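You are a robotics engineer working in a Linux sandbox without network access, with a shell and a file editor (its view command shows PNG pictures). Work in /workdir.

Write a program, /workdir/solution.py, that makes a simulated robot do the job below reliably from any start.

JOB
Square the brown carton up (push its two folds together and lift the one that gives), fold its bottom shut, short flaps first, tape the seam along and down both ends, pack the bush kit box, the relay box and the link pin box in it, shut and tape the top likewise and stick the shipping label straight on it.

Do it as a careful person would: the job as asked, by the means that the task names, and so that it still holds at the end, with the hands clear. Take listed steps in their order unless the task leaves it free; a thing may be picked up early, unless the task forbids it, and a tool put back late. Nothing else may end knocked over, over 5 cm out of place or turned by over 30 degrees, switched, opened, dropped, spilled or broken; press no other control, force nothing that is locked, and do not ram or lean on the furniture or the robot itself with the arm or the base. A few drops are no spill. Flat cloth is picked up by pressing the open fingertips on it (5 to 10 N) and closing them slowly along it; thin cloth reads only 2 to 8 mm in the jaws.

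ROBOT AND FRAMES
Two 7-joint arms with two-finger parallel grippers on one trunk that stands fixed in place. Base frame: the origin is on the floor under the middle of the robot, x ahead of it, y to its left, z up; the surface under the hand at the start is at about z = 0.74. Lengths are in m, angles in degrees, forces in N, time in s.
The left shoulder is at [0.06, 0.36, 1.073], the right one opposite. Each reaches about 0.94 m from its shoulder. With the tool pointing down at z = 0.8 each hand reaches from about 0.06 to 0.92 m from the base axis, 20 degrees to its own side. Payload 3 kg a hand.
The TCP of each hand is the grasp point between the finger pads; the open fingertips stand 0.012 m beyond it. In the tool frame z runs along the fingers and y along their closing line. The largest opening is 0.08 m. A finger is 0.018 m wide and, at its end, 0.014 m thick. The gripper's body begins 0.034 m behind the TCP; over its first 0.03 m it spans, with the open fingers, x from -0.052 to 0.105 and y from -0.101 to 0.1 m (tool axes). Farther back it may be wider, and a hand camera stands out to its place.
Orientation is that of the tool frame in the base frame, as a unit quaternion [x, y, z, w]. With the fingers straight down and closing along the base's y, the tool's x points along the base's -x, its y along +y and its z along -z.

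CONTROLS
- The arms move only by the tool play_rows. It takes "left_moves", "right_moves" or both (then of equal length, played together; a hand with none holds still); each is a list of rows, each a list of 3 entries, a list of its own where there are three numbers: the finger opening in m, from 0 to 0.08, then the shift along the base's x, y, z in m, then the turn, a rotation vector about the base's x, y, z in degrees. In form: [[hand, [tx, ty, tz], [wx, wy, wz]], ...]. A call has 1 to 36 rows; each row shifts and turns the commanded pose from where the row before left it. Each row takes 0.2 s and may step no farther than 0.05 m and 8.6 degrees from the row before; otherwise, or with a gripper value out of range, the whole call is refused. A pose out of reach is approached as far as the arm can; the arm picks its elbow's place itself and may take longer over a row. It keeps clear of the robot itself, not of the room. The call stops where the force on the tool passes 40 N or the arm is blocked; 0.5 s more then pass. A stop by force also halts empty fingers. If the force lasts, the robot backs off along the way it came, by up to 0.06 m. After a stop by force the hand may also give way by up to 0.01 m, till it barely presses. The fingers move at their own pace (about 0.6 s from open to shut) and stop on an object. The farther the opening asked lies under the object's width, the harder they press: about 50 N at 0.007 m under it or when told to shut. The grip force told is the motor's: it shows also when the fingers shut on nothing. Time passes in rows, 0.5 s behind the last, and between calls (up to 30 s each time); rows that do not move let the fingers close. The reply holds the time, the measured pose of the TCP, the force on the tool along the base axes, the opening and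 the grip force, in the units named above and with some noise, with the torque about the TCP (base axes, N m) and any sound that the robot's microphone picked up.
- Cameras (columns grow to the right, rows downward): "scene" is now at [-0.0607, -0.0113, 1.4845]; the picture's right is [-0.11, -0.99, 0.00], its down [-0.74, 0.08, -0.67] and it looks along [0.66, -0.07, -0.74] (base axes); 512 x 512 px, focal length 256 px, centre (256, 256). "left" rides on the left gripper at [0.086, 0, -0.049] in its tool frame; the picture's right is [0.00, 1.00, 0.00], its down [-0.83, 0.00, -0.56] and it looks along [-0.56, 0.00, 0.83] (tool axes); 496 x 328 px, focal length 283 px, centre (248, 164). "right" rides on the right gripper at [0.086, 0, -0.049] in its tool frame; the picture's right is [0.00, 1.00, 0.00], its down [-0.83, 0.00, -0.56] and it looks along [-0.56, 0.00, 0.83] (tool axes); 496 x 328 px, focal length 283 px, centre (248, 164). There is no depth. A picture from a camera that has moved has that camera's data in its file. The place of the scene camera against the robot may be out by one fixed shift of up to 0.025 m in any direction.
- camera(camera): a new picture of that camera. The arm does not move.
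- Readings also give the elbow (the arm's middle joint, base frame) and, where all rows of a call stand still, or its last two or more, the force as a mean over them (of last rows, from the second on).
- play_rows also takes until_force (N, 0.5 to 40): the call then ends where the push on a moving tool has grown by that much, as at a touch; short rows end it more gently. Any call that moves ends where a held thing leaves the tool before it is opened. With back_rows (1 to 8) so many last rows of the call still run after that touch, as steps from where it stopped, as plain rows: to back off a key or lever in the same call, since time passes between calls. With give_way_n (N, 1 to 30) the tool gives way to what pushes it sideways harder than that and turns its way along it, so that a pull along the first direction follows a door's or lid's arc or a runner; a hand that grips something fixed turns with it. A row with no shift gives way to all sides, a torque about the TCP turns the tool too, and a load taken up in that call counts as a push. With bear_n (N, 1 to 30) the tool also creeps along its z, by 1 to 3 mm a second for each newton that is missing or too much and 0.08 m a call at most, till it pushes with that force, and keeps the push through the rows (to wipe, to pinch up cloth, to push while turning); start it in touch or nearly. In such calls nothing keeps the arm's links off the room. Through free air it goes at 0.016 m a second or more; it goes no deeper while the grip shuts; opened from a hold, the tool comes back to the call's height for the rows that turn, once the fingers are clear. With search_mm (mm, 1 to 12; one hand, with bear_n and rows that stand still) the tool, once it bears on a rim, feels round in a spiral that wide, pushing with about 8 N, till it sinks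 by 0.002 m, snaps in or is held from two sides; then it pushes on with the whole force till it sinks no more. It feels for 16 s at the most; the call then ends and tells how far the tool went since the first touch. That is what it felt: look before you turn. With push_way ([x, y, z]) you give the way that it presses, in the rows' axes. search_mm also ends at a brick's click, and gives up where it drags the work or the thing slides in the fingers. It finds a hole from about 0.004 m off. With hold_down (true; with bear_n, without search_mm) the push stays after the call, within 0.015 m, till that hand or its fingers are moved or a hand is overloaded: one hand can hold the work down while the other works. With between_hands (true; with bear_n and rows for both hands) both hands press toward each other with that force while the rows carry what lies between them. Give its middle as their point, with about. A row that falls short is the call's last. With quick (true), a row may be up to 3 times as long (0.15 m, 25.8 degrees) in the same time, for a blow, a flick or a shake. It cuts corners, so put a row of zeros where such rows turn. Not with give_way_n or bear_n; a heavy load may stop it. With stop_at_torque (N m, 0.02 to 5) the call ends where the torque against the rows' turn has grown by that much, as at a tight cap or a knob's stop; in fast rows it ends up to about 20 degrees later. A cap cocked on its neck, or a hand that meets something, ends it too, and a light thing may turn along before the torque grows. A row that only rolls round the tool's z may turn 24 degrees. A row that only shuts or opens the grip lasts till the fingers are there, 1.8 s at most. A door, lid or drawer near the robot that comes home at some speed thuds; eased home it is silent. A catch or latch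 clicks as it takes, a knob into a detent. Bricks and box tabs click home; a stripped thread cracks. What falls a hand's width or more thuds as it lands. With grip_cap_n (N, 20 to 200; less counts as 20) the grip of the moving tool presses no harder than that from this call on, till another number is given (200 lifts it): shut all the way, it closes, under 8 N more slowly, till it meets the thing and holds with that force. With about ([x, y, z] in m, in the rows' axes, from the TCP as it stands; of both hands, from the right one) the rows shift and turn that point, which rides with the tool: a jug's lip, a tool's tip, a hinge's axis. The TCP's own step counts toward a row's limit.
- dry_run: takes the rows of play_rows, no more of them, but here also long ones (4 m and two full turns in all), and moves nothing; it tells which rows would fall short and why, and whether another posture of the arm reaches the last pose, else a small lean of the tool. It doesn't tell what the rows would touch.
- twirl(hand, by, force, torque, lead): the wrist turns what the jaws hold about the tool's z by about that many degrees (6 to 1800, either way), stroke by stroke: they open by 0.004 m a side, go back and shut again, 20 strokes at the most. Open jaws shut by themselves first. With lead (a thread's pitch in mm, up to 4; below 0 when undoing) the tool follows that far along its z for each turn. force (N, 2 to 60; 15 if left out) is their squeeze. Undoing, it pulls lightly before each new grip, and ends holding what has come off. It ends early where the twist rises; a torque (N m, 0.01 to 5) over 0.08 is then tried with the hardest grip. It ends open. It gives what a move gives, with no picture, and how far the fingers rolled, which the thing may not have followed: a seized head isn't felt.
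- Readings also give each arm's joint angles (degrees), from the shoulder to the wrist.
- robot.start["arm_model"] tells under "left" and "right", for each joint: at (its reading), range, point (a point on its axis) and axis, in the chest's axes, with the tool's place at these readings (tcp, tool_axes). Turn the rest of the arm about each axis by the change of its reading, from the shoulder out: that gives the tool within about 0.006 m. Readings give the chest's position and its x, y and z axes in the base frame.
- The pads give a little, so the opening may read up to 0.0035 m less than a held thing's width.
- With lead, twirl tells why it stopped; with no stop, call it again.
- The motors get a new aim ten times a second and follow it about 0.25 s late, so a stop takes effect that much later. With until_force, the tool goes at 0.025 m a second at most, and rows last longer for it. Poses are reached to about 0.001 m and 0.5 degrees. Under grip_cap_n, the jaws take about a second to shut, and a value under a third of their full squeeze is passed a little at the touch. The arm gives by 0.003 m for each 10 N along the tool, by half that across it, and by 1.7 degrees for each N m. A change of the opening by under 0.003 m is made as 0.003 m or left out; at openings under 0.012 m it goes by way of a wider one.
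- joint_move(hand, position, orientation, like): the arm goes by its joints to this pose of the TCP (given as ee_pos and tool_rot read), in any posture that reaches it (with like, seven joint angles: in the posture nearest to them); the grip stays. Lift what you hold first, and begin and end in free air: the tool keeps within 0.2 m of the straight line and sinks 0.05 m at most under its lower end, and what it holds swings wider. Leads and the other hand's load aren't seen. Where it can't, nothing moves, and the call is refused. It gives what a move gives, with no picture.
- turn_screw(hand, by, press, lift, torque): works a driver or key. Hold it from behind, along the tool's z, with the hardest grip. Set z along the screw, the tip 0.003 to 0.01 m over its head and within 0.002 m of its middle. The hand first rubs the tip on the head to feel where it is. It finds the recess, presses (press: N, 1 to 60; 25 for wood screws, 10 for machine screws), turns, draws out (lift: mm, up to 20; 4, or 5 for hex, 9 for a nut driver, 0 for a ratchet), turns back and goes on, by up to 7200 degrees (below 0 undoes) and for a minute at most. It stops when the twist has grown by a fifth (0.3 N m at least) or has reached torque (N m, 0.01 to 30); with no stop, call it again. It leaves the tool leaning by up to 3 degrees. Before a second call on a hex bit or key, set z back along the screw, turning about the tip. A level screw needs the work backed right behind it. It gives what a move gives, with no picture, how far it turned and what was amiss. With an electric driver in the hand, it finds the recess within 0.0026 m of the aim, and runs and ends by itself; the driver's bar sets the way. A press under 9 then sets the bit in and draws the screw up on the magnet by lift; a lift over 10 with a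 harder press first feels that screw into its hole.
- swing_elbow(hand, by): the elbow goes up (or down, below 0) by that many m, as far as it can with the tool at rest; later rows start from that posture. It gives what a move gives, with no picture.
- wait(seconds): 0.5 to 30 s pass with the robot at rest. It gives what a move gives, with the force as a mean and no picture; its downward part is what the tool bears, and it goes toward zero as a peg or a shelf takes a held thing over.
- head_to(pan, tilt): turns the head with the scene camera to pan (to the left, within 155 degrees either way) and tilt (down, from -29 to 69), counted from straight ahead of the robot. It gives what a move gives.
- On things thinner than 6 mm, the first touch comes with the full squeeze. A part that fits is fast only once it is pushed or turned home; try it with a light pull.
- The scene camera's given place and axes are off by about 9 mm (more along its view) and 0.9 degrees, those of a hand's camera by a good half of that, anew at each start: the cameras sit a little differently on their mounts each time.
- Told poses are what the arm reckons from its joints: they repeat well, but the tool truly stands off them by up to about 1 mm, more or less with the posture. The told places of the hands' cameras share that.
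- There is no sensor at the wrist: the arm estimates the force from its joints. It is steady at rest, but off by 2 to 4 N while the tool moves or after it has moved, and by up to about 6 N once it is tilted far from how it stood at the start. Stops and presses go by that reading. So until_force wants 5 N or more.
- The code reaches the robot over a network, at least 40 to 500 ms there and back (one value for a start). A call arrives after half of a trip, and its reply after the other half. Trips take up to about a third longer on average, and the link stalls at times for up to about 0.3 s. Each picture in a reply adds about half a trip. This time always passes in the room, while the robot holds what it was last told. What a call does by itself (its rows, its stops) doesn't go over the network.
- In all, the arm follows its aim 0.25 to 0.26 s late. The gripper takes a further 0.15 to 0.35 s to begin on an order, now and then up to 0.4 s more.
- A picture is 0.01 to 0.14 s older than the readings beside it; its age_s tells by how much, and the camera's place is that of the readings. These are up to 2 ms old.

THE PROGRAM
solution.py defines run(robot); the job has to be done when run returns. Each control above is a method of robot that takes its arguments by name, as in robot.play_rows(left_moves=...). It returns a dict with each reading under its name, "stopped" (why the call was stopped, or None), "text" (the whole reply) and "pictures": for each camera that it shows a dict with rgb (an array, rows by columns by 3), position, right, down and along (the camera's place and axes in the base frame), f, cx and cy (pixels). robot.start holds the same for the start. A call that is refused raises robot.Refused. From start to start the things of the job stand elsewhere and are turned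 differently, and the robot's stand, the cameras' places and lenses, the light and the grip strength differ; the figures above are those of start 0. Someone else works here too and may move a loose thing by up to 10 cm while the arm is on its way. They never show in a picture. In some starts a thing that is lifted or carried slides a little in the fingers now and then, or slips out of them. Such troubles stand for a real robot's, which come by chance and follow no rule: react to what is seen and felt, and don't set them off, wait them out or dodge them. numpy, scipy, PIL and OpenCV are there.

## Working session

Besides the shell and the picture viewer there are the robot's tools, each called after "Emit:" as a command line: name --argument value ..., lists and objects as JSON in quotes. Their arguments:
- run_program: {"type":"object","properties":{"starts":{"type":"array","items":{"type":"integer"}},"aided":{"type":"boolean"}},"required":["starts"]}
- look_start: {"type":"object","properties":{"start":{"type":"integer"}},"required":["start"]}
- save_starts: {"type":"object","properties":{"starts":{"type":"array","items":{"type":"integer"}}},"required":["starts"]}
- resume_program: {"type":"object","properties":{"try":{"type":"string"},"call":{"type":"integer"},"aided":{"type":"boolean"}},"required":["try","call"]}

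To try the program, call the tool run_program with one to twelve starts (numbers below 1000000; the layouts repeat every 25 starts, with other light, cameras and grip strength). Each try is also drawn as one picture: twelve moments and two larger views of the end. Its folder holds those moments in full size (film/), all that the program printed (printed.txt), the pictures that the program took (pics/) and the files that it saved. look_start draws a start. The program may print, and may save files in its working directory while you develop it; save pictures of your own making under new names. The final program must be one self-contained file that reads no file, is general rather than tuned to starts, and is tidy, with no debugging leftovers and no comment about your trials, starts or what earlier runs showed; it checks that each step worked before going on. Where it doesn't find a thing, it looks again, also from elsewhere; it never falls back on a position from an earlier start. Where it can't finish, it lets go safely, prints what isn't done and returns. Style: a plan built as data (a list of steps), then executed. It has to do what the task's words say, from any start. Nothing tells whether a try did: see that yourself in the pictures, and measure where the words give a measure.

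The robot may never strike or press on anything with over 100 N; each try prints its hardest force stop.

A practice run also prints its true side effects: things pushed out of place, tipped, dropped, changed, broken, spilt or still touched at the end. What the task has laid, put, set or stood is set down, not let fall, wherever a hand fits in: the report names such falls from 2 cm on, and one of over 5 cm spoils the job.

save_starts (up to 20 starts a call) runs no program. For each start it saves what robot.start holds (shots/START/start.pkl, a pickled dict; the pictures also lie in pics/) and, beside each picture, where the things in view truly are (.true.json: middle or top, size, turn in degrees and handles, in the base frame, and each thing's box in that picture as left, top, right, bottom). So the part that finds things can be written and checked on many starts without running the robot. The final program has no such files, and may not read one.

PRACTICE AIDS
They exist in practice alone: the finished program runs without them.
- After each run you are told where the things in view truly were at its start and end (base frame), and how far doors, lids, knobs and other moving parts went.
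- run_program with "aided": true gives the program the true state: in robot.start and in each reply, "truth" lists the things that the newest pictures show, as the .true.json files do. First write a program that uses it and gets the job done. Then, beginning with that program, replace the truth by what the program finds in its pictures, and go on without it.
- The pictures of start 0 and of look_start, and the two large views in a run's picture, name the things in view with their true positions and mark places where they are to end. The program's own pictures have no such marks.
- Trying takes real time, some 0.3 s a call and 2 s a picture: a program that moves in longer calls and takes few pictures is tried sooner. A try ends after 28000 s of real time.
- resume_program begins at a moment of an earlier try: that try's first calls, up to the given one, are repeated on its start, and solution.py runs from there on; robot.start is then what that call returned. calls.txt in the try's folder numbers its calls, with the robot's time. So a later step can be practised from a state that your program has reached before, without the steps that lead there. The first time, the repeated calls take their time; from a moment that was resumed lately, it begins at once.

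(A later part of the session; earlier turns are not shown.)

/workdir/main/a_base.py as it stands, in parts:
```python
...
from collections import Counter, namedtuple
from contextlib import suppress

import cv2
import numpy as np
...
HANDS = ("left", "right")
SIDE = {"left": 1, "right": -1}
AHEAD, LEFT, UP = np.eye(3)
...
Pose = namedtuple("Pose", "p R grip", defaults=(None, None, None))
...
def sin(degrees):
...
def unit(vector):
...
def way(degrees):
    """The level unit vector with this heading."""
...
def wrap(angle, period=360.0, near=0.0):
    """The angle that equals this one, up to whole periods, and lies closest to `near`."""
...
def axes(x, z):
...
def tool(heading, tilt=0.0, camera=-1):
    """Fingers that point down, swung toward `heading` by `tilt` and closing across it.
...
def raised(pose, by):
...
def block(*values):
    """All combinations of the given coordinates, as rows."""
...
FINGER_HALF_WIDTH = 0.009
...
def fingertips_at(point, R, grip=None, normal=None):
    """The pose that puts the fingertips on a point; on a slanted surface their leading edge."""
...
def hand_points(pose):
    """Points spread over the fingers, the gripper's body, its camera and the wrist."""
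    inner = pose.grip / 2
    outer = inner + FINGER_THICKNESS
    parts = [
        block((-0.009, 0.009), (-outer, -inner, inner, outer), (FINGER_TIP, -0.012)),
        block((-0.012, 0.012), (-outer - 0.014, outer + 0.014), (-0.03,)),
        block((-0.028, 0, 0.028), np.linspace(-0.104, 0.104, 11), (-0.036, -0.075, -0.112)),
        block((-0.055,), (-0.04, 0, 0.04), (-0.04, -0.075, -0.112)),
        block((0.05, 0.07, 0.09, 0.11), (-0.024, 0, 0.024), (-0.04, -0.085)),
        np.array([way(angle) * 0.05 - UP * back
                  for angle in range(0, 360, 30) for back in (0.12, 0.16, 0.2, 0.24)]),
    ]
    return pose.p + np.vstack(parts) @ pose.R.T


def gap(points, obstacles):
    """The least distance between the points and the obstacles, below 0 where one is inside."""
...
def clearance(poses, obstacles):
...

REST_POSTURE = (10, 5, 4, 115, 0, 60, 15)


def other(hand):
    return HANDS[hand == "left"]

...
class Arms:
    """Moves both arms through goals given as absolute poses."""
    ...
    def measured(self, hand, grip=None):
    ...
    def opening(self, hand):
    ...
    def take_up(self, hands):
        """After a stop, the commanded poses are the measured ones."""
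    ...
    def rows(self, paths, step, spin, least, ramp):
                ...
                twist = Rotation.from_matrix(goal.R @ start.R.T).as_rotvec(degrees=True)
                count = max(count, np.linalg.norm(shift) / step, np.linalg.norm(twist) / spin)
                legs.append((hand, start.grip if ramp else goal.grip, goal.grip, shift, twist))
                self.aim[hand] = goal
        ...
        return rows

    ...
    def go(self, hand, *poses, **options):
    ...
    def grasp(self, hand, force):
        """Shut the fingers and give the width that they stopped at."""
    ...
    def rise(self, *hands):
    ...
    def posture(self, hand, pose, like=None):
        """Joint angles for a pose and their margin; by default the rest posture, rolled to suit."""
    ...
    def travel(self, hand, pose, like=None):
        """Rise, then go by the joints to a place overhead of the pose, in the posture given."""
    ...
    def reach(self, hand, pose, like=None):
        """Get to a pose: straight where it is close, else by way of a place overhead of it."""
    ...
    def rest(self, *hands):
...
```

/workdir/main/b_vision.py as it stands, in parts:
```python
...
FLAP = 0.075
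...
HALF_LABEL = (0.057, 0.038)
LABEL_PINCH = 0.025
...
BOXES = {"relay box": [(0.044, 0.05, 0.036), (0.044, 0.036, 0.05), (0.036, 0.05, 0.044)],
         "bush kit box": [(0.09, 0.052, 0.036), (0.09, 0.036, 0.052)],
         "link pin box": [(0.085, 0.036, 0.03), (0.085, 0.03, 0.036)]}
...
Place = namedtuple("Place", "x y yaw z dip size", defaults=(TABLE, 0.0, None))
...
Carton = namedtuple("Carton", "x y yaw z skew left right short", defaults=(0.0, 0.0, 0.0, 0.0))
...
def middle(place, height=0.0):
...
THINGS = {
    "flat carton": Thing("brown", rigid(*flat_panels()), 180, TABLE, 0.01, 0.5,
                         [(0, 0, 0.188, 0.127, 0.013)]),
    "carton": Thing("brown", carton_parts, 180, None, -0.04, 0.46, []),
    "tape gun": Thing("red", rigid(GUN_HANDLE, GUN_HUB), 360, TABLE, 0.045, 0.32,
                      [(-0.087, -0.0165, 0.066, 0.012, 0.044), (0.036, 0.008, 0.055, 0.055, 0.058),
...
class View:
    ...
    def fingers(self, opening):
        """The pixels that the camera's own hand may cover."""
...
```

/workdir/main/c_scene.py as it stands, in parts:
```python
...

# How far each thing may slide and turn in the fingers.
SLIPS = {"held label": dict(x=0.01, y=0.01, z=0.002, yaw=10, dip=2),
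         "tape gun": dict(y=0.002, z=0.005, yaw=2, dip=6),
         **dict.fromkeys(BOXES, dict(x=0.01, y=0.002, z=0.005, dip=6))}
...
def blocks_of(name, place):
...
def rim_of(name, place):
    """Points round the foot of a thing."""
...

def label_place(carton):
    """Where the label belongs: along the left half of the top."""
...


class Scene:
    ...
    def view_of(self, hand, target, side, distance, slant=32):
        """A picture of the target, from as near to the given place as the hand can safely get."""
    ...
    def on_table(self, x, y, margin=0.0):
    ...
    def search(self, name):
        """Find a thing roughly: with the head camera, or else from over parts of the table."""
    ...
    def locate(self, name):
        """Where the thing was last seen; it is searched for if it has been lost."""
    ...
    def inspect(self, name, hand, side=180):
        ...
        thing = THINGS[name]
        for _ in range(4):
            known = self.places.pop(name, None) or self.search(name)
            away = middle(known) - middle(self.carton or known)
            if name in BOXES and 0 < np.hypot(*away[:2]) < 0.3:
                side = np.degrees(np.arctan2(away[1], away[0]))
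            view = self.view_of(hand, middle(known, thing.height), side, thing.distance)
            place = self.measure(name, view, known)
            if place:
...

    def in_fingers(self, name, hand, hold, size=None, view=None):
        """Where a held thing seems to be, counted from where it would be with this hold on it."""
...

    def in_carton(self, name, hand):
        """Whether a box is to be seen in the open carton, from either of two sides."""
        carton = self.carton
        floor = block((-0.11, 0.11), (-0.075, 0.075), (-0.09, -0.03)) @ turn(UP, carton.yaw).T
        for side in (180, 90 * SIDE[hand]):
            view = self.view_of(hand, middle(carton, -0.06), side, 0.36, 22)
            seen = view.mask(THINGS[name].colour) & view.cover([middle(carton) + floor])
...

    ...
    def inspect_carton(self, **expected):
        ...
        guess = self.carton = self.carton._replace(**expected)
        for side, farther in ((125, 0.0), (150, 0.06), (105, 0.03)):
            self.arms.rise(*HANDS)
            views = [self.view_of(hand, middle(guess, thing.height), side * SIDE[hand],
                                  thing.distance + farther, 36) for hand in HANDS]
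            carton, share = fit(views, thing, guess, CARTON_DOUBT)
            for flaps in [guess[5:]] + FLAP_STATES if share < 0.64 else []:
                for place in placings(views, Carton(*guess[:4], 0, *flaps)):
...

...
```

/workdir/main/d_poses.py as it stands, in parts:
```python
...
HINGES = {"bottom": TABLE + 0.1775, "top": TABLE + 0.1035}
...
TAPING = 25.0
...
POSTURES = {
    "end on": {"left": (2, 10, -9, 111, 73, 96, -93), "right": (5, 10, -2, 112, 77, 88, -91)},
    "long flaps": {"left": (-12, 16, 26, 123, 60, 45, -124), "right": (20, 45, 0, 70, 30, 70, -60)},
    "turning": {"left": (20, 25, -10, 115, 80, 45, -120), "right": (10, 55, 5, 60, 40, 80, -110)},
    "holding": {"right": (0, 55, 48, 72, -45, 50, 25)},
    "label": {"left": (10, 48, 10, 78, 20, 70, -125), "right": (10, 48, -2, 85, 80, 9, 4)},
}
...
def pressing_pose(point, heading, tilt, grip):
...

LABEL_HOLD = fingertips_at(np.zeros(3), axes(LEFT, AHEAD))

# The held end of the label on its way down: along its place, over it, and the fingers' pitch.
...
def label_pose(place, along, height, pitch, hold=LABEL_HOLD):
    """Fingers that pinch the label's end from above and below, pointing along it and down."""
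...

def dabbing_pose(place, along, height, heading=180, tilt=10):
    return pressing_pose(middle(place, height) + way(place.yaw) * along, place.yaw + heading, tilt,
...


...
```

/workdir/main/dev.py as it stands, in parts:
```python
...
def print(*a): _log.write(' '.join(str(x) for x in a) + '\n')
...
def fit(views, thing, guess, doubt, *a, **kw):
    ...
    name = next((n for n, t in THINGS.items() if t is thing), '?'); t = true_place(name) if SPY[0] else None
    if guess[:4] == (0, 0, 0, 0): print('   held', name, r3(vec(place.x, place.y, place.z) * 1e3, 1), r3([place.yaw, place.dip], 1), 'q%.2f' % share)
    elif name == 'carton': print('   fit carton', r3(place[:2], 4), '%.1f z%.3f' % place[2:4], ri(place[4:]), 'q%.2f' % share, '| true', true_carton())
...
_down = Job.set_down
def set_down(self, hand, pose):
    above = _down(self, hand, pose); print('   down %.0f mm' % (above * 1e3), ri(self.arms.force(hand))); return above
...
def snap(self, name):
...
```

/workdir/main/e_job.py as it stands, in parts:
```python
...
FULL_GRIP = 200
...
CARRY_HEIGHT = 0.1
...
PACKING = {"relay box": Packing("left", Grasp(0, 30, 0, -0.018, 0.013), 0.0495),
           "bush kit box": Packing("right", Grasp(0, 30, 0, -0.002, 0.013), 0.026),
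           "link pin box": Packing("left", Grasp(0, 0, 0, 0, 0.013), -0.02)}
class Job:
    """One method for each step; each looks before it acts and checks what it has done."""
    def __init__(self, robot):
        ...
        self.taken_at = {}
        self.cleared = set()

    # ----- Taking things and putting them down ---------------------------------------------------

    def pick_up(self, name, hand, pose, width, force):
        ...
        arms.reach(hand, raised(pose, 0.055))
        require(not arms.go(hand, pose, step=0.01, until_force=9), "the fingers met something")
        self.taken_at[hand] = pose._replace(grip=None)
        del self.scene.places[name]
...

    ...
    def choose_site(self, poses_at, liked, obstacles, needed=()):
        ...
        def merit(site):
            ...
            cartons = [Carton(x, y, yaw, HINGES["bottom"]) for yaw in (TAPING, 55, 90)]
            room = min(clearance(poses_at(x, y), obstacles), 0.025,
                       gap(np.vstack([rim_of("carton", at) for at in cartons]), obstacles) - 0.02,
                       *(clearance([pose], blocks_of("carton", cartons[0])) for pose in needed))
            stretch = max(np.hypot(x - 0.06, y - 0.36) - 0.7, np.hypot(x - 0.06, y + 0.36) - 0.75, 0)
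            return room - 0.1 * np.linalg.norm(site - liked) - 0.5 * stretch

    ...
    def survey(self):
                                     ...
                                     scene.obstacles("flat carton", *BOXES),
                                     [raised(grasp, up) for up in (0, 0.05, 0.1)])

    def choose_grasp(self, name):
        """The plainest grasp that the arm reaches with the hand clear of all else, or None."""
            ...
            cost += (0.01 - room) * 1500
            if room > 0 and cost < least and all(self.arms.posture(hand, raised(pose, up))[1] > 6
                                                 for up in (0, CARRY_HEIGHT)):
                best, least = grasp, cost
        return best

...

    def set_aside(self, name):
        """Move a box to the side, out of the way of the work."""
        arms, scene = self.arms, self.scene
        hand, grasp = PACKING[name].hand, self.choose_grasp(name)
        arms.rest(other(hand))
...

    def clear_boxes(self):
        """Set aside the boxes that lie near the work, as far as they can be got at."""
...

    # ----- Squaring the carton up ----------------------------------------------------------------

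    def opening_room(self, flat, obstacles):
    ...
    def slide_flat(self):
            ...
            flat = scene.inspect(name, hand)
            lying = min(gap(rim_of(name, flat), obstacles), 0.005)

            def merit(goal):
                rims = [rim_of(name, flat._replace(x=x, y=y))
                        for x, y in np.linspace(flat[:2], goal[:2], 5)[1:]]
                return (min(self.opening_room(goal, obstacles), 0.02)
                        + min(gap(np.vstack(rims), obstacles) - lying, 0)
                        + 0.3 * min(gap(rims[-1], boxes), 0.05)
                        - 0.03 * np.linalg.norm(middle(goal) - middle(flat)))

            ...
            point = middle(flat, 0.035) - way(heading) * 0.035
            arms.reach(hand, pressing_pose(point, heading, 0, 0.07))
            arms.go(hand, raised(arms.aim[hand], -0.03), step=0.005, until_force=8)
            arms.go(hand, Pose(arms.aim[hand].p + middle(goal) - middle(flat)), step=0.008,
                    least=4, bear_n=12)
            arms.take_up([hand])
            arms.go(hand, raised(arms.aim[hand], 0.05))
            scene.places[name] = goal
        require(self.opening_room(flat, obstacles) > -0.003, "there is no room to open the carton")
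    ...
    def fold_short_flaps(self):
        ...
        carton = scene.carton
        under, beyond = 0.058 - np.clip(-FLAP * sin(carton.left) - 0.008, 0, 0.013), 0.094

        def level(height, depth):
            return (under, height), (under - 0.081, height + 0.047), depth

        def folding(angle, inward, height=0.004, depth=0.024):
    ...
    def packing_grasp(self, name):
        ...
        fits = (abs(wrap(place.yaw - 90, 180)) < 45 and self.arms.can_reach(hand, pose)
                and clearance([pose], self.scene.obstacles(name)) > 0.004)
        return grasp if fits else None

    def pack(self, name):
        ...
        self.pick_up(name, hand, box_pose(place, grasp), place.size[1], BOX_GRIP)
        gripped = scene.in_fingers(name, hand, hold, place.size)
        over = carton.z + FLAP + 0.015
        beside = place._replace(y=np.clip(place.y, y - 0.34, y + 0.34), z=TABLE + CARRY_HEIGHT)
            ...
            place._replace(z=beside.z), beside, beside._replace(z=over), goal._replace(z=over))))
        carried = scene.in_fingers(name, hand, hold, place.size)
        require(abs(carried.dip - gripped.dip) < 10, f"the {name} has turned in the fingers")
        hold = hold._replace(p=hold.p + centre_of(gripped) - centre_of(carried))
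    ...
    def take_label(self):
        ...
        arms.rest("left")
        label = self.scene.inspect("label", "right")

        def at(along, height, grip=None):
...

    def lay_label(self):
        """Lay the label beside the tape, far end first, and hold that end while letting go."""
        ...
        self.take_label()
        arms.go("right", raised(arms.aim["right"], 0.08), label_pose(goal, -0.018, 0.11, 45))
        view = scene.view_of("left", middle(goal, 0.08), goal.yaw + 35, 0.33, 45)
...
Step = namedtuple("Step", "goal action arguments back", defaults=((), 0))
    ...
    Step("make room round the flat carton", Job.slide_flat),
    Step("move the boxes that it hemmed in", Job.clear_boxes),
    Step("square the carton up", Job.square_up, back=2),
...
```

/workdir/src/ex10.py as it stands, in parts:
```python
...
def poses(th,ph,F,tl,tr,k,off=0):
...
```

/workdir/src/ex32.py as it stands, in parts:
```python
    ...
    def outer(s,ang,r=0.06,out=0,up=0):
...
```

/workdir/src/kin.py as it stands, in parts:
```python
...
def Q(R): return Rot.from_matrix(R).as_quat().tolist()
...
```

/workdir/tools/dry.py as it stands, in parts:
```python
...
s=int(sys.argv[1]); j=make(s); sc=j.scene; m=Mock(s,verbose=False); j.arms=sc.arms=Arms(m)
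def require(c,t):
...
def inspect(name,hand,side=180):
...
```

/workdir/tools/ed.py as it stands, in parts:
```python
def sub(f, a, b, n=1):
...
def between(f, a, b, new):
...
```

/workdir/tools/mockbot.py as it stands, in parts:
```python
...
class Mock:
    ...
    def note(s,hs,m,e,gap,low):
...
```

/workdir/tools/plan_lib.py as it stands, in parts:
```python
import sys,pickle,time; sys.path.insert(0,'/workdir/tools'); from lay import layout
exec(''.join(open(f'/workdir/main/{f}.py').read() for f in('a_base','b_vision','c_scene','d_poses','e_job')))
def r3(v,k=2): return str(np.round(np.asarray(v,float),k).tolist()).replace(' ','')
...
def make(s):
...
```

View /workdir/view/a.png

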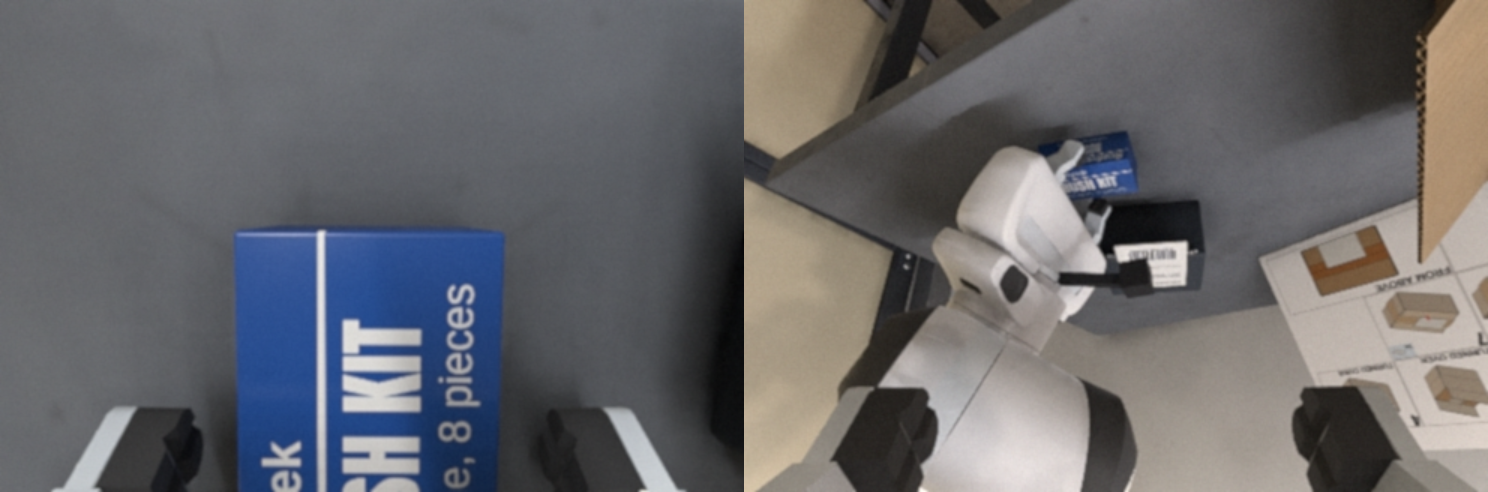

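```bash
cd /workdir && cp -r main main_bak12 && cat tools/ed.py && cat > x/e1.py <<'E'
exec(open('/workdir/tools/ed.py').read())
A,B,C,D,J=['/workdir/main/%s.py'%f for f in('a_base','b_vision','c_scene','d_poses','e_job')]
sub(A,'''        block((-0.028, 0, 0.028), np.linspace(-0.104, 0.104, 11), (-0.036, -0.075, -0.112)),
''','''        block((-0.028, 0, 0.028), np.linspace(-0.104, 0.104, 15), (-0.036, -0.112)),
        block(np.linspace(-0.028, 0.028, 5), (-0.104, 0.104), np.linspace(-0.036, -0.112, 6)),
''')
sub(A,'''                count = max(count, np.linalg.norm(shift) / step, np.linalg.norm(twist) / spin)
''','''                count = max(count, np.linalg.norm(shift) / step, np.linalg.norm(twist) / spin,
                            -shift[2] / DESCENT)
''')
sub(A,'''REST_POSTURE = (10, 5, 4, 115, 0, 60, 15)
''','''REST_POSTURE = (10, 5, 4, 115, 0, 60, 15)

# The most that a hand sinks in one row, so that meeting something is never a hard blow.
DESCENT = 0.02
''')
# scene
sub(C,'''        for _ in range(4):
            known = self.places.pop(name, None) or self.search(name)
''','''        for aside, slant in ((0, 32), (0, 44), (40, 22), (-40, 32), (0, 32)):
            known = self.places.pop(name, None) or self.search(name)
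''')
sub(C,'''            view = self.view_of(hand, middle(known, thing.height), side, thing.distance)
''','''            view = self.view_of(hand, middle(known, thing.height), side + aside, thing.distance,
                                slant)
''')
between(C,'''    def in_fingers(''','''    def in_carton(''','''    def in_fingers(self, name, hand, hold, guess=UNMOVED, view=None, **doubt):
        """Where a held thing seems to be, counted from where it would be with this hold on it."""
        view, now = view or self.snap(hand), self.arms.measured(hand)
        back = hold.R @ now.R.T
        view.position, view.axes = hold.p + back @ (view.position - now.p), back @ view.axes
        place, share = fit([view], THINGS[name], guess, {**SLIPS[name], **doubt},
                           reaches=(40, 25, 15, 8, 5, 4, 3))
        require(share > 0.3, f"the {name} does not sit in the fingers as it should")
        return place

''')
sub(C,'''# How far each thing may slide and turn in the fingers.
''','''# How far each thing may slide and turn in the fingers.
UNMOVED = Place(0, 0, 0, 0)
''')
sub(C,'''        for side in (180, 90 * SIDE[hand]):
''','''        for side in (180, 90 * SIDE[hand], 135 * SIDE[hand]):
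''')
sub(C,'from either of two sides','from any of three sides')
sub(C,'''        for side, farther in ((125, 0.0), (150, 0.06), (105, 0.03)):
            self.arms.rise(*HANDS)
            views = [self.view_of(hand, middle(guess, thing.height), side * SIDE[hand],
                                  thing.distance + farther, 36) for hand in HANDS]
''','''        for side, farther in ((125, 0.0), (150, 0.06), (105, 0.03)):
            sides = {"left": side, "right": wrap(guess.yaw, 180, 45) / 2 - side}
            self.arms.rise(*HANDS)
            views = [self.view_of(hand, middle(guess, thing.height), sides[hand],
                                  thing.distance + farther, 36) for hand in HANDS]
''')
# poses
sub(D,'''LABEL_HOLD = fingertips_at(np.zeros(3), axes(LEFT, AHEAD))
''','''# The fingers pinch the label aslant from the right, which keeps the hand clear of the carton.
LABEL_HOLD = fingertips_at(-AHEAD * FINGER_HALF_WIDTH * sin(40), axes(way(130), way(40)))

# The fingertips as they pinch the label and draw it off: along it from its free end, over it,
# and their opening.
DRAWING = [(0, 0.05, 0.06), (0, 0.009, 0.06), (LABEL_PINCH, 0.009, 0.06), (0.005, 0.02, 0),
           (-0.01, 0.06, 0), (-0.02, 0.13, 0)]
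''')
sub(D,'''def dabbing_pose(''','''def drawing_poses(label):
    return [label_pose(label, along - HALF_LABEL[0], height, 45)._replace(grip=grip)
            for along, height, grip in DRAWING]


def dabbing_pose(''')
# job
sub(J,'''        self.cleared = set()
''','''        self.cleared = set()
        self.balked = []
''')
sub(J,'''        require(not arms.go(hand, pose, step=0.01, until_force=9), "the fingers met something")
        self.taken_at[hand]''','''        self.balked.append(pose)
        require(not arms.go(hand, pose, step=0.01, until_force=9), "the fingers met something")
        self.balked.pop()
        self.taken_at[hand]''')
sub(J,'''    def set_down(self''','''    def untried(self, pose):
        """Whether a pose differs from all those at which the hand has met something."""
        return all(abs(hand_points(pose) - hand_points(old)).max() > 0.015 for old in self.balked)

    def drag(self, hand, pose, shift, force):
        """Press the fingertips on a thing that lies a little below this pose, and draw it along."""
        arms = self.arms
        arms.reach(hand, pose)
        arms.go(hand, raised(pose, -0.03), step=0.005, until_force=8)
        arms.go(hand, Pose(arms.aim[hand].p + shift), step=0.008, least=4, bear_n=force,
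                push_way=[0, 0, -1])
        arms.take_up([hand])
        arms.go(hand, raised(arms.aim[hand], 0.05))

    def set_down(self''')
sub(J,'''            arms.reach(hand, pressing_pose(point, heading, 0, 0.07))
            arms.go(hand, raised(arms.aim[hand], -0.03), step=0.005, until_force=8)
            arms.go(hand, Pose(arms.aim[hand].p + middle(goal) - middle(flat)), step=0.008,
                    least=4, bear_n=12)
            arms.take_up([hand])
            arms.go(hand, raised(arms.aim[hand], 0.05))
''','''            self.drag(hand, pressing_pose(point, heading, 0, 0.07), middle(goal) - middle(flat), 12)
''')
sub(J,'''            def merit(goal):
                rims = [rim_of(name, flat._replace(x=x, y=y))
                        for x, y in np.linspace(flat[:2], goal[:2], 5)[1:]]
                return (min(self.opening_room(goal, obstacles), 0.02)
                        + min(gap(np.vstack(rims), obstacles) - lying, 0)
                        + 0.3 * min(gap(rims[-1], boxes), 0.05)
''','''            def merit(goal):
                return (min(self.opening_room(goal, obstacles), 0.02)
                        - scrape(name, flat, goal, obstacles)
                        + 0.3 * min(gap(rim_of(name, goal), boxes), 0.05)
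''')
sub(J,'''            lying = min(gap(rim_of(name, flat), obstacles), 0.005)
''','')
sub(C,'''def label_place(''','''def scrape(name, place, goal, obstacles):
    """How far a thing that slides to the goal would run into the obstacles."""
    rims = np.linspace(rim_of(name, place), rim_of(name, goal), 5)
    return max(min(gap(rims[0], obstacles), 0.005) - gap(np.vstack(rims), obstacles), 0)


def label_place(''')
sub(J,'''                                     [raised(grasp, up) for up in (0, 0.05, 0.1)])
''','''                                     [raised(grasp, up) for up in (0, 0.05, 0.1)]
                                     + drawing_poses(scene.places["label"]))
''')
sub(J,'''                       *(clearance([pose], blocks_of("carton", cartons[0])) for pose in needed))
''','''                       *(clearance([pose], blocks_of("carton", shut)) for pose in needed))
''')
sub(J,'''            room = min(clearance(poses_at(x, y), obstacles), 0.025,
''','''            shut = Carton(x, y, TAPING, HINGES["bottom"], 0, 90, 90, 90)
            room = min(clearance(poses_at(x, y), obstacles), 0.025,
''')
sub(J,'''            if room > 0 and cost < least and all(self.arms.posture(hand, raised(pose, up))[1] > 6
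                                                 for up in (0, CARRY_HEIGHT)):
''','''            if room > 0 and cost < least and self.untried(pose) and all(
                    self.arms.posture(hand, raised(pose, up))[1] > 6 for up in (0, CARRY_HEIGHT)):
''')
sub(J,'''    def set_aside(self, name):
        """Move a box to the side, out of the way of the work."""
        arms, scene = self.arms, self.scene
        hand, grasp''','''    def way_out(self, name):
        """How to drag a box toward open ground: the hand, its pose and the shift; or None."""
        arms, place, obstacles = self.arms, self.scene.locate(name), self.scene.obstacles(name)
        shoulder = arms.chain[PACKING[name].hand].points[0]

        def merit(goal):
            return (min(gap(rim_of(name, goal), obstacles), 0.08)
                    - 10 * scrape(name, place, goal, obstacles)
                    - max(np.hypot(goal.x - shoulder[0], goal.y - shoulder[1]) - 0.72, 0)
                    - 0.1 * np.linalg.norm(middle(goal) - middle(place)))

        goals = [place._replace(x=x, y=y)
                 for x, y in block(*np.add.outer(place[:2], np.arange(-0.18, 0.19, 0.03)))
                 if self.scene.on_table(x, y, 0.04)]
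        for goal in sorted(goals, key=merit, reverse=True)[:12]:
            if merit(goal) < merit(place) + 0.01:
                break
            shift = middle(goal) - middle(place)
            point = middle(place, place.size[2] + 0.02) - unit(shift) * 0.006
            for tilt, heading, hand in product((0, 25, 40, 55), range(-180, 180, 30), HANDS):
                pose = fingertips_at(point, tool(heading, tilt, 1), 0.0, UP)
                path = [pose._replace(p=pose.p + shift * share - UP * 0.02) for share in (0, 0.5, 1)]
                if clearance(path, obstacles) > 0.008 and all(
                        arms.posture(hand, stage)[1] > 8 for stage in path):
                    return hand, pose, shift
        return None

    def draw_out(self, name):
        """Drag a box that cannot be grasped where it lies."""
        self.scene.inspect(name, PACKING[name].hand)
        if not self.choose_grasp(name):
            way_out = self.way_out(name)
            require(way_out, f"the {name} cannot be got at")
            hand, pose, shift = way_out
            self.arms.rest(other(hand))
            self.drag(hand, pose, shift, 9)
            self.arms.rest(hand)
            x, y, _ = middle(self.scene.places[name]) + shift
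            self.scene.places[name] = self.scene.places[name]._replace(x=x, y=y)

    def set_aside(self, name):
        """Move a box to the side, out of the way of the work."""
        arms, scene = self.arms, self.scene
        if not self.choose_grasp(name):
            self.draw_out(name)
        hand, grasp''')
sub(A,'''from contextlib import suppress
''','''from contextlib import suppress
from itertools import product
''')
between(J,'''    def clear_boxes(''','''    # ----- Squaring''','''    def clear_boxes(self, dragging=False):
        """Set aside the boxes that lie near the work, as far as they can be got at."""
        for name in BOXES:
            near = abs(self.scene.locate(name).y - self.site[1]) < 0.44
            if near and name not in self.cleared and (self.choose_grasp(name)
                                                      or dragging and self.way_out(name)):
                self.set_aside(name)
                self.cleared.add(name)

''')
sub(J,'''Step("move the boxes that it hemmed in", Job.clear_boxes),''','''Step("move the boxes that it hemmed in", Job.clear_boxes, (True,)),''')
sub(J,'''        under, beyond = 0.058 - np.clip(-FLAP * sin(carton.left) - 0.008, 0, 0.013), 0.094

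        def level(height, depth):
            return (under, height), (under - 0.081, height + 0.047), depth
''','''        under, beyond = 0.058, 0.094

        def level(height, depth):
            inward = 0.046 if carton.left < 25 else under
            return (inward, height), (inward - 0.081, height + 0.047), depth
''')
sub(J,'''                and clearance([pose], self.scene.obstacles(name)) > 0.004)
''','''                and clearance([pose], self.scene.obstacles(name)) > 0.008 and self.untried(pose))
''')
sub(J,'''scene.in_fingers(name, hand, hold, place.size)
        over''','''scene.in_fingers(name, hand, hold, UNMOVED._replace(size=place.size), dip=1)
        over''')
sub(J,'''        carried = scene.in_fingers(name, hand, hold, place.size)
        require(abs(carried.dip - gripped.dip) < 10,''','''        carried = scene.in_fingers(name, hand, hold, gripped)
        require(abs(carried.dip) < 13,''')
between(J,'''        label = self.scene.inspect("label", "right")
''','''    def lay_label(''','''        poses = drawing_poses(self.scene.inspect("label", "right"))
        arms.travel("right", poses[0], POSTURES["label"]["right"])
        arms.go("right", poses[0])
        arms.go("right", *poses[1:3], step=0.008)
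        arms.grasp("right", FULL_GRIP)
        arms.go("right", *poses[3:], step=0.005, least=2)

''')
sub(D,'"right": (10, 48, -2, 85, 80, 9, 4)}','"right": (10, 45, 0, 85, 60, 35, 20)}')
sub(J,'raised(arms.aim["right"], 0.08), label_pose(goal, -0.018, 0.11, 45))','raised(arms.aim["right"], 0.04), label_pose(goal, -0.018, 0.11, 45))')
sub('/workdir/main/dev.py','if guess[:4] == (0, 0, 0, 0):','if abs(guess.z) < 0.1:')
E
python x/e1.py && cat tools/dry.py | head -60
```

```text
def sub(f, a, b, n=1):
    f='/workdir/main/'+f+'.py'; s=open(f).read(); assert s.count(a)==n, (f,a,s.count(a)); open(f,'w').write(s.replace(a,b))
def between(f, a, b, new):
    f='/workdir/main/'+f+'.py'; s=open(f).read(); i=s.index(a); j=s.index(b,i) if b else len(s); open(f,'w').write(s[:i]+new+s[j:])Traceback (most recent call last):
  File "/workdir/x/e1.py", line 3, in <module>
    sub(A,'''        block((-0.028, 0, 0.028), np.linspace(-0.104, 0.104, 11), (-0.036, -0.075, -0.112)),
    ~~~^^^^^^^^^^^^^^^^^^^^^^^^^^^^^^^^^^^^^^^^^^^^^^^^^^^^^^^^^^^^^^^^^^^^^^^^^^^^^^^^^^^^^^^^^^^^^^^^^^
    ''','''        block((-0.028, 0, 0.028), np.linspace(-0.104, 0.104, 15), (-0.036, -0.112)),
    ^^^^^^^^^^^^^^^^^^^^^^^^^^^^^^^^^^^^^^^^^^^^^^^^^^^^^^^^^^^^^^^^^^^^^^^^^^^^^^^^^^^^^^^^^^^
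            block(np.linspace(-0.028, 0.028, 5), (-0.104, 0.104), np.linspace(-0.036, -0.112, 6)),
            ^^^^^^^^^^^^^^^^^^^^^^^^^^^^^^^^^^^^^^^^^^^^^^^^^^^^^^^^^^^^^^^^^^^^^^^^^^^^^^^^^^^^^^
    ''')
    ^^^^
  File "<string>", line 2, in sub
FileNotFoundError: [Errno 2] No such file or directory: '/workdir/main//workdir/main/a_base.py.py'
```

```bash
cd /workdir && sed -i "s|^A,B,C,D,J=.*|A,B,C,D,J='a_base','b_vision','c_scene','d_poses','e_job'|; s|sub('/workdir/main/dev.py'|sub('dev'|" x/e1.py && python x/e1.py && cat tools/dry.py | head -70
```

```text
"""Runs the plan on the kinematic mock with vision stubbed out: catches coding errors and reach problems."""
exec(open('/workdir/tools/plan_lib.py').read())
from mockbot import Mock
s=int(sys.argv[1]); j=make(s); sc=j.scene; m=Mock(s,verbose=False); j.arms=sc.arms=Arms(m)
def require(c,t):
    if not c and 'fingers' not in t and 'cut' not in t and 'between' not in t and 'grip' not in t and 'slipped' not in t: print('   (',t,')')
sc.snap=lambda n:type('V',(),{'position':j.arms.measured(n).p+j.arms.measured(n).R@CAMERA_AT}) if n!='scene' else None
def inspect(name,hand,side=180):
    sc.view_of(hand,middle(sc.places[name],THINGS[name].height),side,THINGS[name].distance); return sc.places[name]
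sc.inspect=inspect; sc.in_fingers=lambda n,h,p,z=None,view=None:Place(0,0,0,0,0,z); sc.tape_shows=lambda *a:True; sc.in_carton=lambda n,h:sc.view_of(h,middle(sc.carton,-.06),180,.36,22) or True
def fit(v,t,g,d,*a,**k): return g,1.0
for i,st in enumerate(PLAN[1:],1):
    print(i,st.goal,m.n,'t%d'%m.t); st.action(j,*st.arguments)
print(m.n,m.t)
if len(sys.argv)>2: print(sc.carton)
```

```bash
cd /workdir && sed -i 's|sc.in_fingers=lambda n,h,p,z=None,view=None:Place(0,0,0,0,0,z)|sc.in_fingers=lambda n,h,p,g=UNMOVED,view=None,**k:g|; s|    print(i,st.goal,m.n,.t%d.%m.t); st.action(j,\*st.arguments)|    print("[%d]"%i,end=""); t0=time.time(); st.action(j,*st.arguments); print("(%ds)"%(time.time()-t0),end="") if time.time()-t0>8 else 0|' tools/dry.py && nproc && (for s in 6 18 23 20; do (echo "== $s $(timeout 550 python tools/dry.py $s 2>&1 | tail -22 | cut -c1-220)") > x/dry$s.txt & done; wait; cat x/dry6.txt x/dry18.txt x/dry23.txt x/dry20.txt)
```

```text
2
== 6 [1](60s)[2][3][4][5][6][7][8]102 r m58 e0 z0.94 [9,41,16,89,50,66,-121] gap -0.028 hand/hand <<<
103 l m45 e0 z0.97 [18,7,5,128,52,28,5] r m59 e0 z0.96 [9,34,17,89,50,70,-115] gap -0.026 hand/hand <<<
104 l m46 e0 z1.01 [18,-1,4,126,42,36,16] r m67 e0 z1.01 [8,29,17,84,49,77,-107] gap -0.030 hand/hand <<<
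[9][10][11][12][13][14][15][16]255 l m 4 e0 z0.85 [21,19,3,109,-1,52,115]  <<<
256 l m 4 e0 z0.93 [22,27,2,111,-1,42,115]  <<<
257 l m 4 e0 z0.82 [27,40,-4,109,5,31,111]  <<<
[17][18][19][20][21]320 r m50 e0 z0.87 [10,48,16,88,50,62,-125] gap -0.028 hand/hand <<<
321 l m46 e0 z0.90 [19,15,7,127,64,22,-8] r m52 e0 z0.89 [9,40,17,90,50,66,-120] gap -0.026 hand/hand <<<
322 l m45 e0 z0.99 [20,-1,2,126,42,36,16] r m61 e0 z0.98 [8,29,17,84,49,77,-107] gap -0.030 hand/hand <<<
[22]335 l m 2 e0 z1.01 [16,-49,16,172,132,55,38]  <<<
347 l m 4 e0 z1.01 [14,-19,28,160,151,60,13]  <<<
[23][24][25]427 l m61 e0 z0.97 [6,38,10,86,25,70,-122] gap -0.002 hand/hand <<<
428 l m61 e0 z0.92 [7,37,11,95,27,62,-124] gap -0.034 hand/hand <<<
429 l m59 e0 z0.89 [7,39,11,95,27,60,-125] gap -0.033 flange/hand <<<
430 r m57 e0 z0.88 [16,33,21,112,106,27,-20] gap -0.031 flange/hand <<<
431 r m47 e0 z0.88 [14,21,24,127,114,29,-25] gap -0.027 flange/hand <<<
[26][27]449 1050.6000000000536
== 18 [1](32s)[2](15s)[3][4][5][6][7][8]109 r m52 e0 z0.94 [13,46,17,81,49,64,-116] gap -0.028 hand/hand <<<
110 l m44 e0 z0.97 [15,6,3,129,52,32,0] r m54 e0 z0.96 [12,40,18,80,48,69,-110] gap -0.026 hand/hand <<<
111 l m45 e0 z1.01 [14,-2,2,126,42,39,11] r m61 e0 z1.01 [12,35,18,75,47,75,-103] gap -0.030 hand/hand <<<
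[9]124 l m 4 e0 z1.01 [6,-60,12,170,114,59,56]  <<<
136 l m 5 e0 z1.01 [6,-37,28,162,138,58,33]  <<<
[10][11][12][13][14][15][16][17][18][19][20][21]327 r m45 e0 z0.87 [14,53,17,79,49,61,-120] gap -0.028 hand/hand <<<
328 l m45 e0 z0.90 [15,14,4,128,63,26,-12] r m47 e0 z0.89 [13,46,17,81,49,65,-115] gap -0.026 hand/hand <<<
329 l m44 e0 z0.99 [16,-2,0,126,42,39,11] r m56 e0 z0.98 [12,35,18,75,47,75,-103] gap -0.030 hand/hand <<<
[22]342 l m 0 e9 z1.01 [9,-52,9,174,120,61,42]  <<<
354 l m 1 e0 z1.01 [11,-23,22,164,142,64,17]  <<<
[23][24][25]434 l m61 e0 z0.97 [3,38,8,86,25,73,-126] gap -0.002 hand/hand <<<
435 l m61 e0 z0.92 [5,37,9,96,27,64,-128] gap -0.034 hand/hand <<<
436 l m59 e0 z0.89 [5,39,9,95,27,62,-129] gap -0.033 flange/hand <<<
437 r m55 e0 z0.88 [21,38,21,104,105,23,-16] gap -0.031 flange/hand <<<
438 r m49 e0 z0.88 [19,26,23,119,115,25,-24] gap -0.027 flange/hand <<<
[26][27]456 1067.2000000000542
== 23 [1](10s)[2][3][4] 41 l m29 e0 z0.87 [-19,70,35,61,41,89,-121] r m 3 e0 z0.86 [-40,96,79,113,13,-5,-112]  <<<
 42 l m29 e0 z0.87 [-19,70,35,61,41,89,-121] r m 3 e0 z0.86 [-40,96,79,113,13,-5,-112]  <<<
[5][6][7][8] 98 r m62 e0 z0.94 [5,37,14,95,50,70,-126] gap -0.028 hand/hand <<<
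 99 l m50 e0 z0.97 [21,11,9,124,48,24,14] r m63 e0 z0.96 [4,30,14,94,49,75,-120] gap -0.026 hand/hand <<<
100 l m50 e0 z1.01 [22,4,7,121,38,32,25] r m71 e0 z1.01 [3,24,14,89,49,82,-112] gap -0.030 hand/hand <<<
[9]126 l m 3 e0 z1.01 [7,0,41,140,158,52,-1]  <<<
[10][11][12][13][14][15][16][17][18][19][20][21]316 r m54 e0 z0.87 [5,44,14,93,50,65,-130] gap -0.028 hand/hand <<<
317 l m45 e0 z0.90 [21,19,11,123,60,17,1] r m56 e0 z0.89 [4,36,14,95,50,70,-125] gap -0.026 hand/hand <<<
318 l m50 e0 z0.99 [24,4,4,121,39,32,25] r m65 e0 z0.98 [3,24,15,89,49,82,-112] gap -0.030 hand/hand <<<
[22]343 l m 4 e0 z1.01 [19,-10,29,150,159,55,5]  <<<
344 l m 3 e0 z0.93 [18,11,28,140,158,60,-9]  <<<
[23][24][25]423 l m57 e0 z0.97 [9,42,14,81,23,69,-115] gap -0.002 hand/hand <<<
424 l m57 e0 z0.92 [10,41,14,90,25,60,-118] gap -0.034 hand/hand <<<
425 l m55 e0 z0.89 [11,44,14,89,25,58,-118] gap -0.033 flange/hand <<<
426 r m53 e0 z0.88 [19,27,9,121,105,37,-20] gap -0.031 flange/hand <<<
427 r m39 e0 z0.88 [18,15,10,135,109,38,-24] gap -0.027 flange/hand <<<
[26][27]445 1044.6000000000527
== 20 [1] 14 l m14 e6 z0.90 [-10,65,-39,21,18,129,-30]  <<<
(50s)[2][3][4][5][6][7][8]102 r m52 e0 z0.94 [9,46,16,80,48,69,-118] gap -0.028 hand/hand <<<
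103 l m51 e0 z0.97 [15,11,7,122,49,29,7] r m54 e0 z0.96 [9,40,16,79,47,73,-112] gap -0.026 hand/hand <<<
104 l m52 e0 z1.01 [15,4,5,120,40,37,17] r m60 e0 z1.01 [8,35,16,74,46,80,-105] gap -0.030 hand/hand <<<
[9]160 l m 1 e0 z1.00 [-4,63,13,49,90,60,116]  <<<
161 l m 4 e0 z1.00 [-4,61,14,53,91,60,114]  <<<
[10][11][12][13][14][15][16]255 l m 5 e0 z0.85 [31,21,-6,106,3,52,113]  <<<
256 l m 5 e0 z0.93 [32,29,-7,109,5,43,112]  <<<
[17][18][19][20][21]320 r m45 e0 z0.87 [10,54,16,78,48,65,-122] gap -0.028 hand/hand <<<
321 l m52 e0 z0.90 [15,19,9,122,59,23,-5] r m47 e0 z0.89 [9,46,16,80,47,69,-117] gap -0.026 hand/hand <<<
322 l m51 e0 z0.99 [17,4,4,120,40,37,17] r m56 e0 z0.98 [8,35,17,74,46,80,-105] gap -0.030 hand/hand <<<
[22]378 l m 5 e0 z0.92 [-1,70,9,45,95,62,112]  <<<
[23][24][25]419 r m 0 e0 z0.88 [-9,64,47,90,37,-33,53]  <<<
420 r m 0 e3 z0.84 [-7,70,43,83,32,-30,57]  <<<
421 r m 3 e0 z0.84 [-7,69,43,83,32,-30,57]  <<<
422 r m 0 e0 z0.84 [-5,49,41,97,47,-28,57]  <<<
427 l m54 e0 z0.97 [5,44,11,75,23,74,-120] gap -0.002 hand/hand <<<
428 l m55 e0 z0.92 [6,43,12,86,25,65,-122] gap -0.034 hand/hand <<<
429 l m54 e0 z0.89 [7,45,11,86,25,63,-123] gap -0.033 flange/hand <<<
430 r m25 e0 z0.88 [-23,65,64,117,15,-7,36] gap -0.031 flange/hand <<<
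431 r m18 e0 z0.88 [-33,62,70,132,16,-14,36] gap -0.027 flange/hand <<<
[26][27]449 1057.000000000054
```

```bash
cd /workdir && cat tools/mockbot.py | head -80 | cut -c1-200
```

```text
"""Kinematic stand-in for the robot: follows rows with its own IK and reports reach, joint margins and arm distance."""
import numpy as np, pickle
from scipy.spatial.transform import Rotation as Rot
ns={}; exec("import numpy as np\nfrom scipy.spatial.transform import Rotation as Rot\ndef A(*a): return np.array(a[0] if len(a)==1 else a,float)\ndef unit(v): v=A(v); return v/np.linalg.norm(v)\n"+ope
Kin=ns['Kin']; H=('left','right')
def segd(a,b,c,d):
    t=np.linspace(0,1,9)[:,None]; P=a+(b-a)*t; v=d-c; u=np.clip((P-c)@v/max(v@v,1e-9),0,1)[:,None]
    return np.linalg.norm(P-c-u*v,axis=1).min()
class Refused(Exception): pass
class Mock:
    Refused=Refused
    def __init__(s,start=0,q=None,verbose=True,gain=0.005):
        s.st=pickle.load(open(f'/workdir/shots/{start}/start.pkl','rb')); s.K={h:Kin(s.st,h) for h in H}
        s.q={h:np.radians(q[h]) if q and h in q else s.K[h].q0.copy() for h in H}; s.g={h:0.08 for h in H}
        s.cmd={h:s.K[h].fk(s.q[h])[:2] for h in H}; s.t=0; s.n=0; s.verbose=verbose; s.gain=gain; s.log=[]
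        s.start={**s.st,**s.reply()}
    def caps(s,h):
        p,R,P,X=s.K[h].fk(s.q[h]); z=R[:,2]; f=P[6]
        return [(P[1],P[3],.065,'upper'),(P[3],P[4],.06,'fore'),(P[4],f-z*0.107,.055,'wrist'),(f-z*0.107,f,.048,'flange'),(p-z*0.07-R[:,1]*0.075,p-z*0.07+R[:,1]*0.075,.035,'hand'),(p-z*0.07,p-z*0.07+R
    def gap(s): return min((segd(a[0],a[1],b[0],b[1])-a[2]-b[2]-(0.087 if not {'finger','cam'}&{a[3],b[3]} else 0.02),a[3]+'/'+b[3]) for a in s.caps('left') for b in s.caps('right'))
    def low(s,h): return min((min(a[0][2],a[1][2])-a[2],a[3]) for a in s.caps(h)[:4])
    def reply(s):
        o={'clock':s.t,'stopped':None,'text':'','pictures':{}}
        for h in H:
            p,R,P,X=s.K[h].fk(s.q[h])
            o.update({h+'_ee_pos':p.tolist(),h+'_tool_rot':Rot.from_matrix(R).as_quat().tolist(),h+'_wrist_force':[0,0,0],h+'_ft_torque':[0,0,0],h+'_grip_width':s.g[h],h+'_grasp_force':0,h+'_joint ang
        return o
    def note(s,hs,m,e,gap,low):
        s.n+=1; bad=max(e.values())>3e-3 or gap[0]<0.0 or min(m.values())<6
        s.log.append((dict(m),dict(e),gap,bad))
        if s.verbose or bad and s.verbose is not None: print('%3d'%s.n,*['%s m%2d e%d z%.2f %s'%(h[0],m[h],e[h]*1000,low[h],str(np.degrees(s.q[h]).round().astype(int).tolist()).replace(' ','')) for h 
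    def play_rows(s,left_moves=None,right_moves=None,**kw):
        rows={h:r for h,r in zip(H,(left_moves,right_moves)) if r}; m={h:99 for h in rows}; e={h:0 for h in rows}; gap=(9,''); low={h:9 for h in rows}
        for i in range(len(next(iter(rows.values())))):
            for h,r in rows.items():
                g,t,w=r[i]; assert np.linalg.norm(t)<=0.0501 and np.linalg.norm(w)<=24 and 0<=g<=0.08,r[i]
                p,R=s.cmd[h]; s.cmd[h]=(p+t,Rot.from_rotvec(w,degrees=True).as_matrix()@R); s.g[h]=g
                s.q[h],er=s.K[h].ik(*s.cmd[h],s.q[h],iters=10,centre=s.gain); m[h]=min(m[h],s.K[h].margin(s.q[h])); e[h]=max(e[h],er); low[h]=min(low[h],s.low(h)[0])
            gap=min(gap,s.gap()); s.t+=0.2
        s.t+=0.6; s.note(rows,m,e,gap,low); return s.reply()
    def joint_move(s,hand,position,orientation,like=None):
        K=s.K[hand]; s.cmd[hand]=(np.array(position),Rot.from_quat(orientation).as_matrix())
        s.q[hand],e=K.ik(*s.cmd[hand],np.radians(like) if like is not None else s.q[hand],iters=100,centre=0.0); s.t+=4
        s.note([hand],{hand:K.margin(s.q[hand])},{hand:e},s.gap(),{hand:s.low(hand)[0]}); return s.reply()
    def camera(s,camera): return {**s.reply(),'pictures':{camera:{'rgb':np.zeros((8,8,3),np.uint8)}}}
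    def wait(s,seconds): return s.reply()
    def head_to(s,pan,tilt): return s.reply()
```

```bash
cd /workdir && cat > x/lab3.py <<'E'
exec(open('/workdir/tools/plan_lib.py').read())
from mockbot import Mock
def require(c,t): pass
J={s:make(s) for s in (0,2,6,7,11,18,20,22,23,24)}
for psi,seed in ((0,(10,48,-2,85,80,9,4)),(40,(10,45,0,85,120,25,-20)),(50,(10,45,0,85,110,30,-10)),(58,(10,45,0,85,100,35,-10))):
  H=fingertips_at(-AHEAD*FINGER_HALF_WIDTH*sin(psi),axes(way(90+psi),way(psi))); LABEL_HOLD=H; label_pose.__defaults__=(H,); POSTURES['label']['right']=seed; out=[]
  for s,j in J.items():
    sc=j.scene; m=Mock(s,verbose=None); j.arms=sc.arms=Arms(m); sc.carton=Carton(*j.site[:2],25,HINGES['top'],0,90,90,90)
    sc.snap=lambda n:None; sc.inspect=lambda n,h,sc=sc:sc.places[n]; sc.in_fingers=lambda n,h,p,g=UNMOVED,view=None,**k:g
    j.arms.rest(*HANDS); m.log.clear(); Q=[]; note=m.note
    m.note=lambda *a,m=m,note=note:(Q.append(np.degrees(m.q['right'])),note(*a))
    j.lay_label(); Q=np.array(Q)
    out.append('%d:m%d q6=%d g%d'%(s,min(l[0].get('right',99) for l in m.log),Q[:,5].min(),1e3*min(l[2][0] for l in m.log)))
  print(psi,' | '.join(out),'low %.3f'%min(hand_points(p)[:,2].min() for p in drawing_poses(sc.places['label'])))
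E
python x/lab3.py
```

```text
0 0:m0 q6=-28 g-48 | 2:m4 q6=-28 g-48 | 6:m0 q6=-29 g-48 | 7:m4 q6=-28 g-48 | 11:m4 q6=-28 g-48 | 18:m0 q6=-33 g-48 | 20:m0 q6=28 g-48 | 22:m5 q6=-27 g-48 | 23:m10 q6=-22 g-48 | 24:m0 q6=10 g-48 low 0.784
40 0:m25 q6=30 g-33 | 2:m23 q6=10 g-33 | 6:m39 q6=28 g-33 | 7:m27 q6=8 g-33 | 11:m26 q6=7 g-33 | 18:m39 q6=24 g-33 | 20:m0 q6=-33 g-33 | 22:m33 q6=13 g-33 | 23:m18 q6=5 g-33 | 24:m15 q6=0 g-33 low 0.768
50 0:m7 q6=1 g-35 | 2:m32 q6=23 g-35 | 6:m30 q6=42 g-35 | 7:m34 q6=20 g-35 | 11:m34 q6=19 g-35 | 18:m40 q6=37 g-35 | 20:m14 q6=2 g-35 | 22:m40 q6=26 g-35 | 23:m28 q6=18 g-35 | 24:m22 q6=10 g-35 low 0.762
58 0:m2 q6=10 g-37 | 2:m39 q6=34 g-37 | 6:m16 q6=51 g-37 | 7:m40 q6=30 g-37 | 11:m40 q6=29 g-37 | 18:m42 q6=47 g-37 | 20:m21 q6=13 g-37 | 22:m45 q6=36 g-37 | 23:m35 q6=28 g-37 | 24:m29 q6=20 g-37 low 0.757
```

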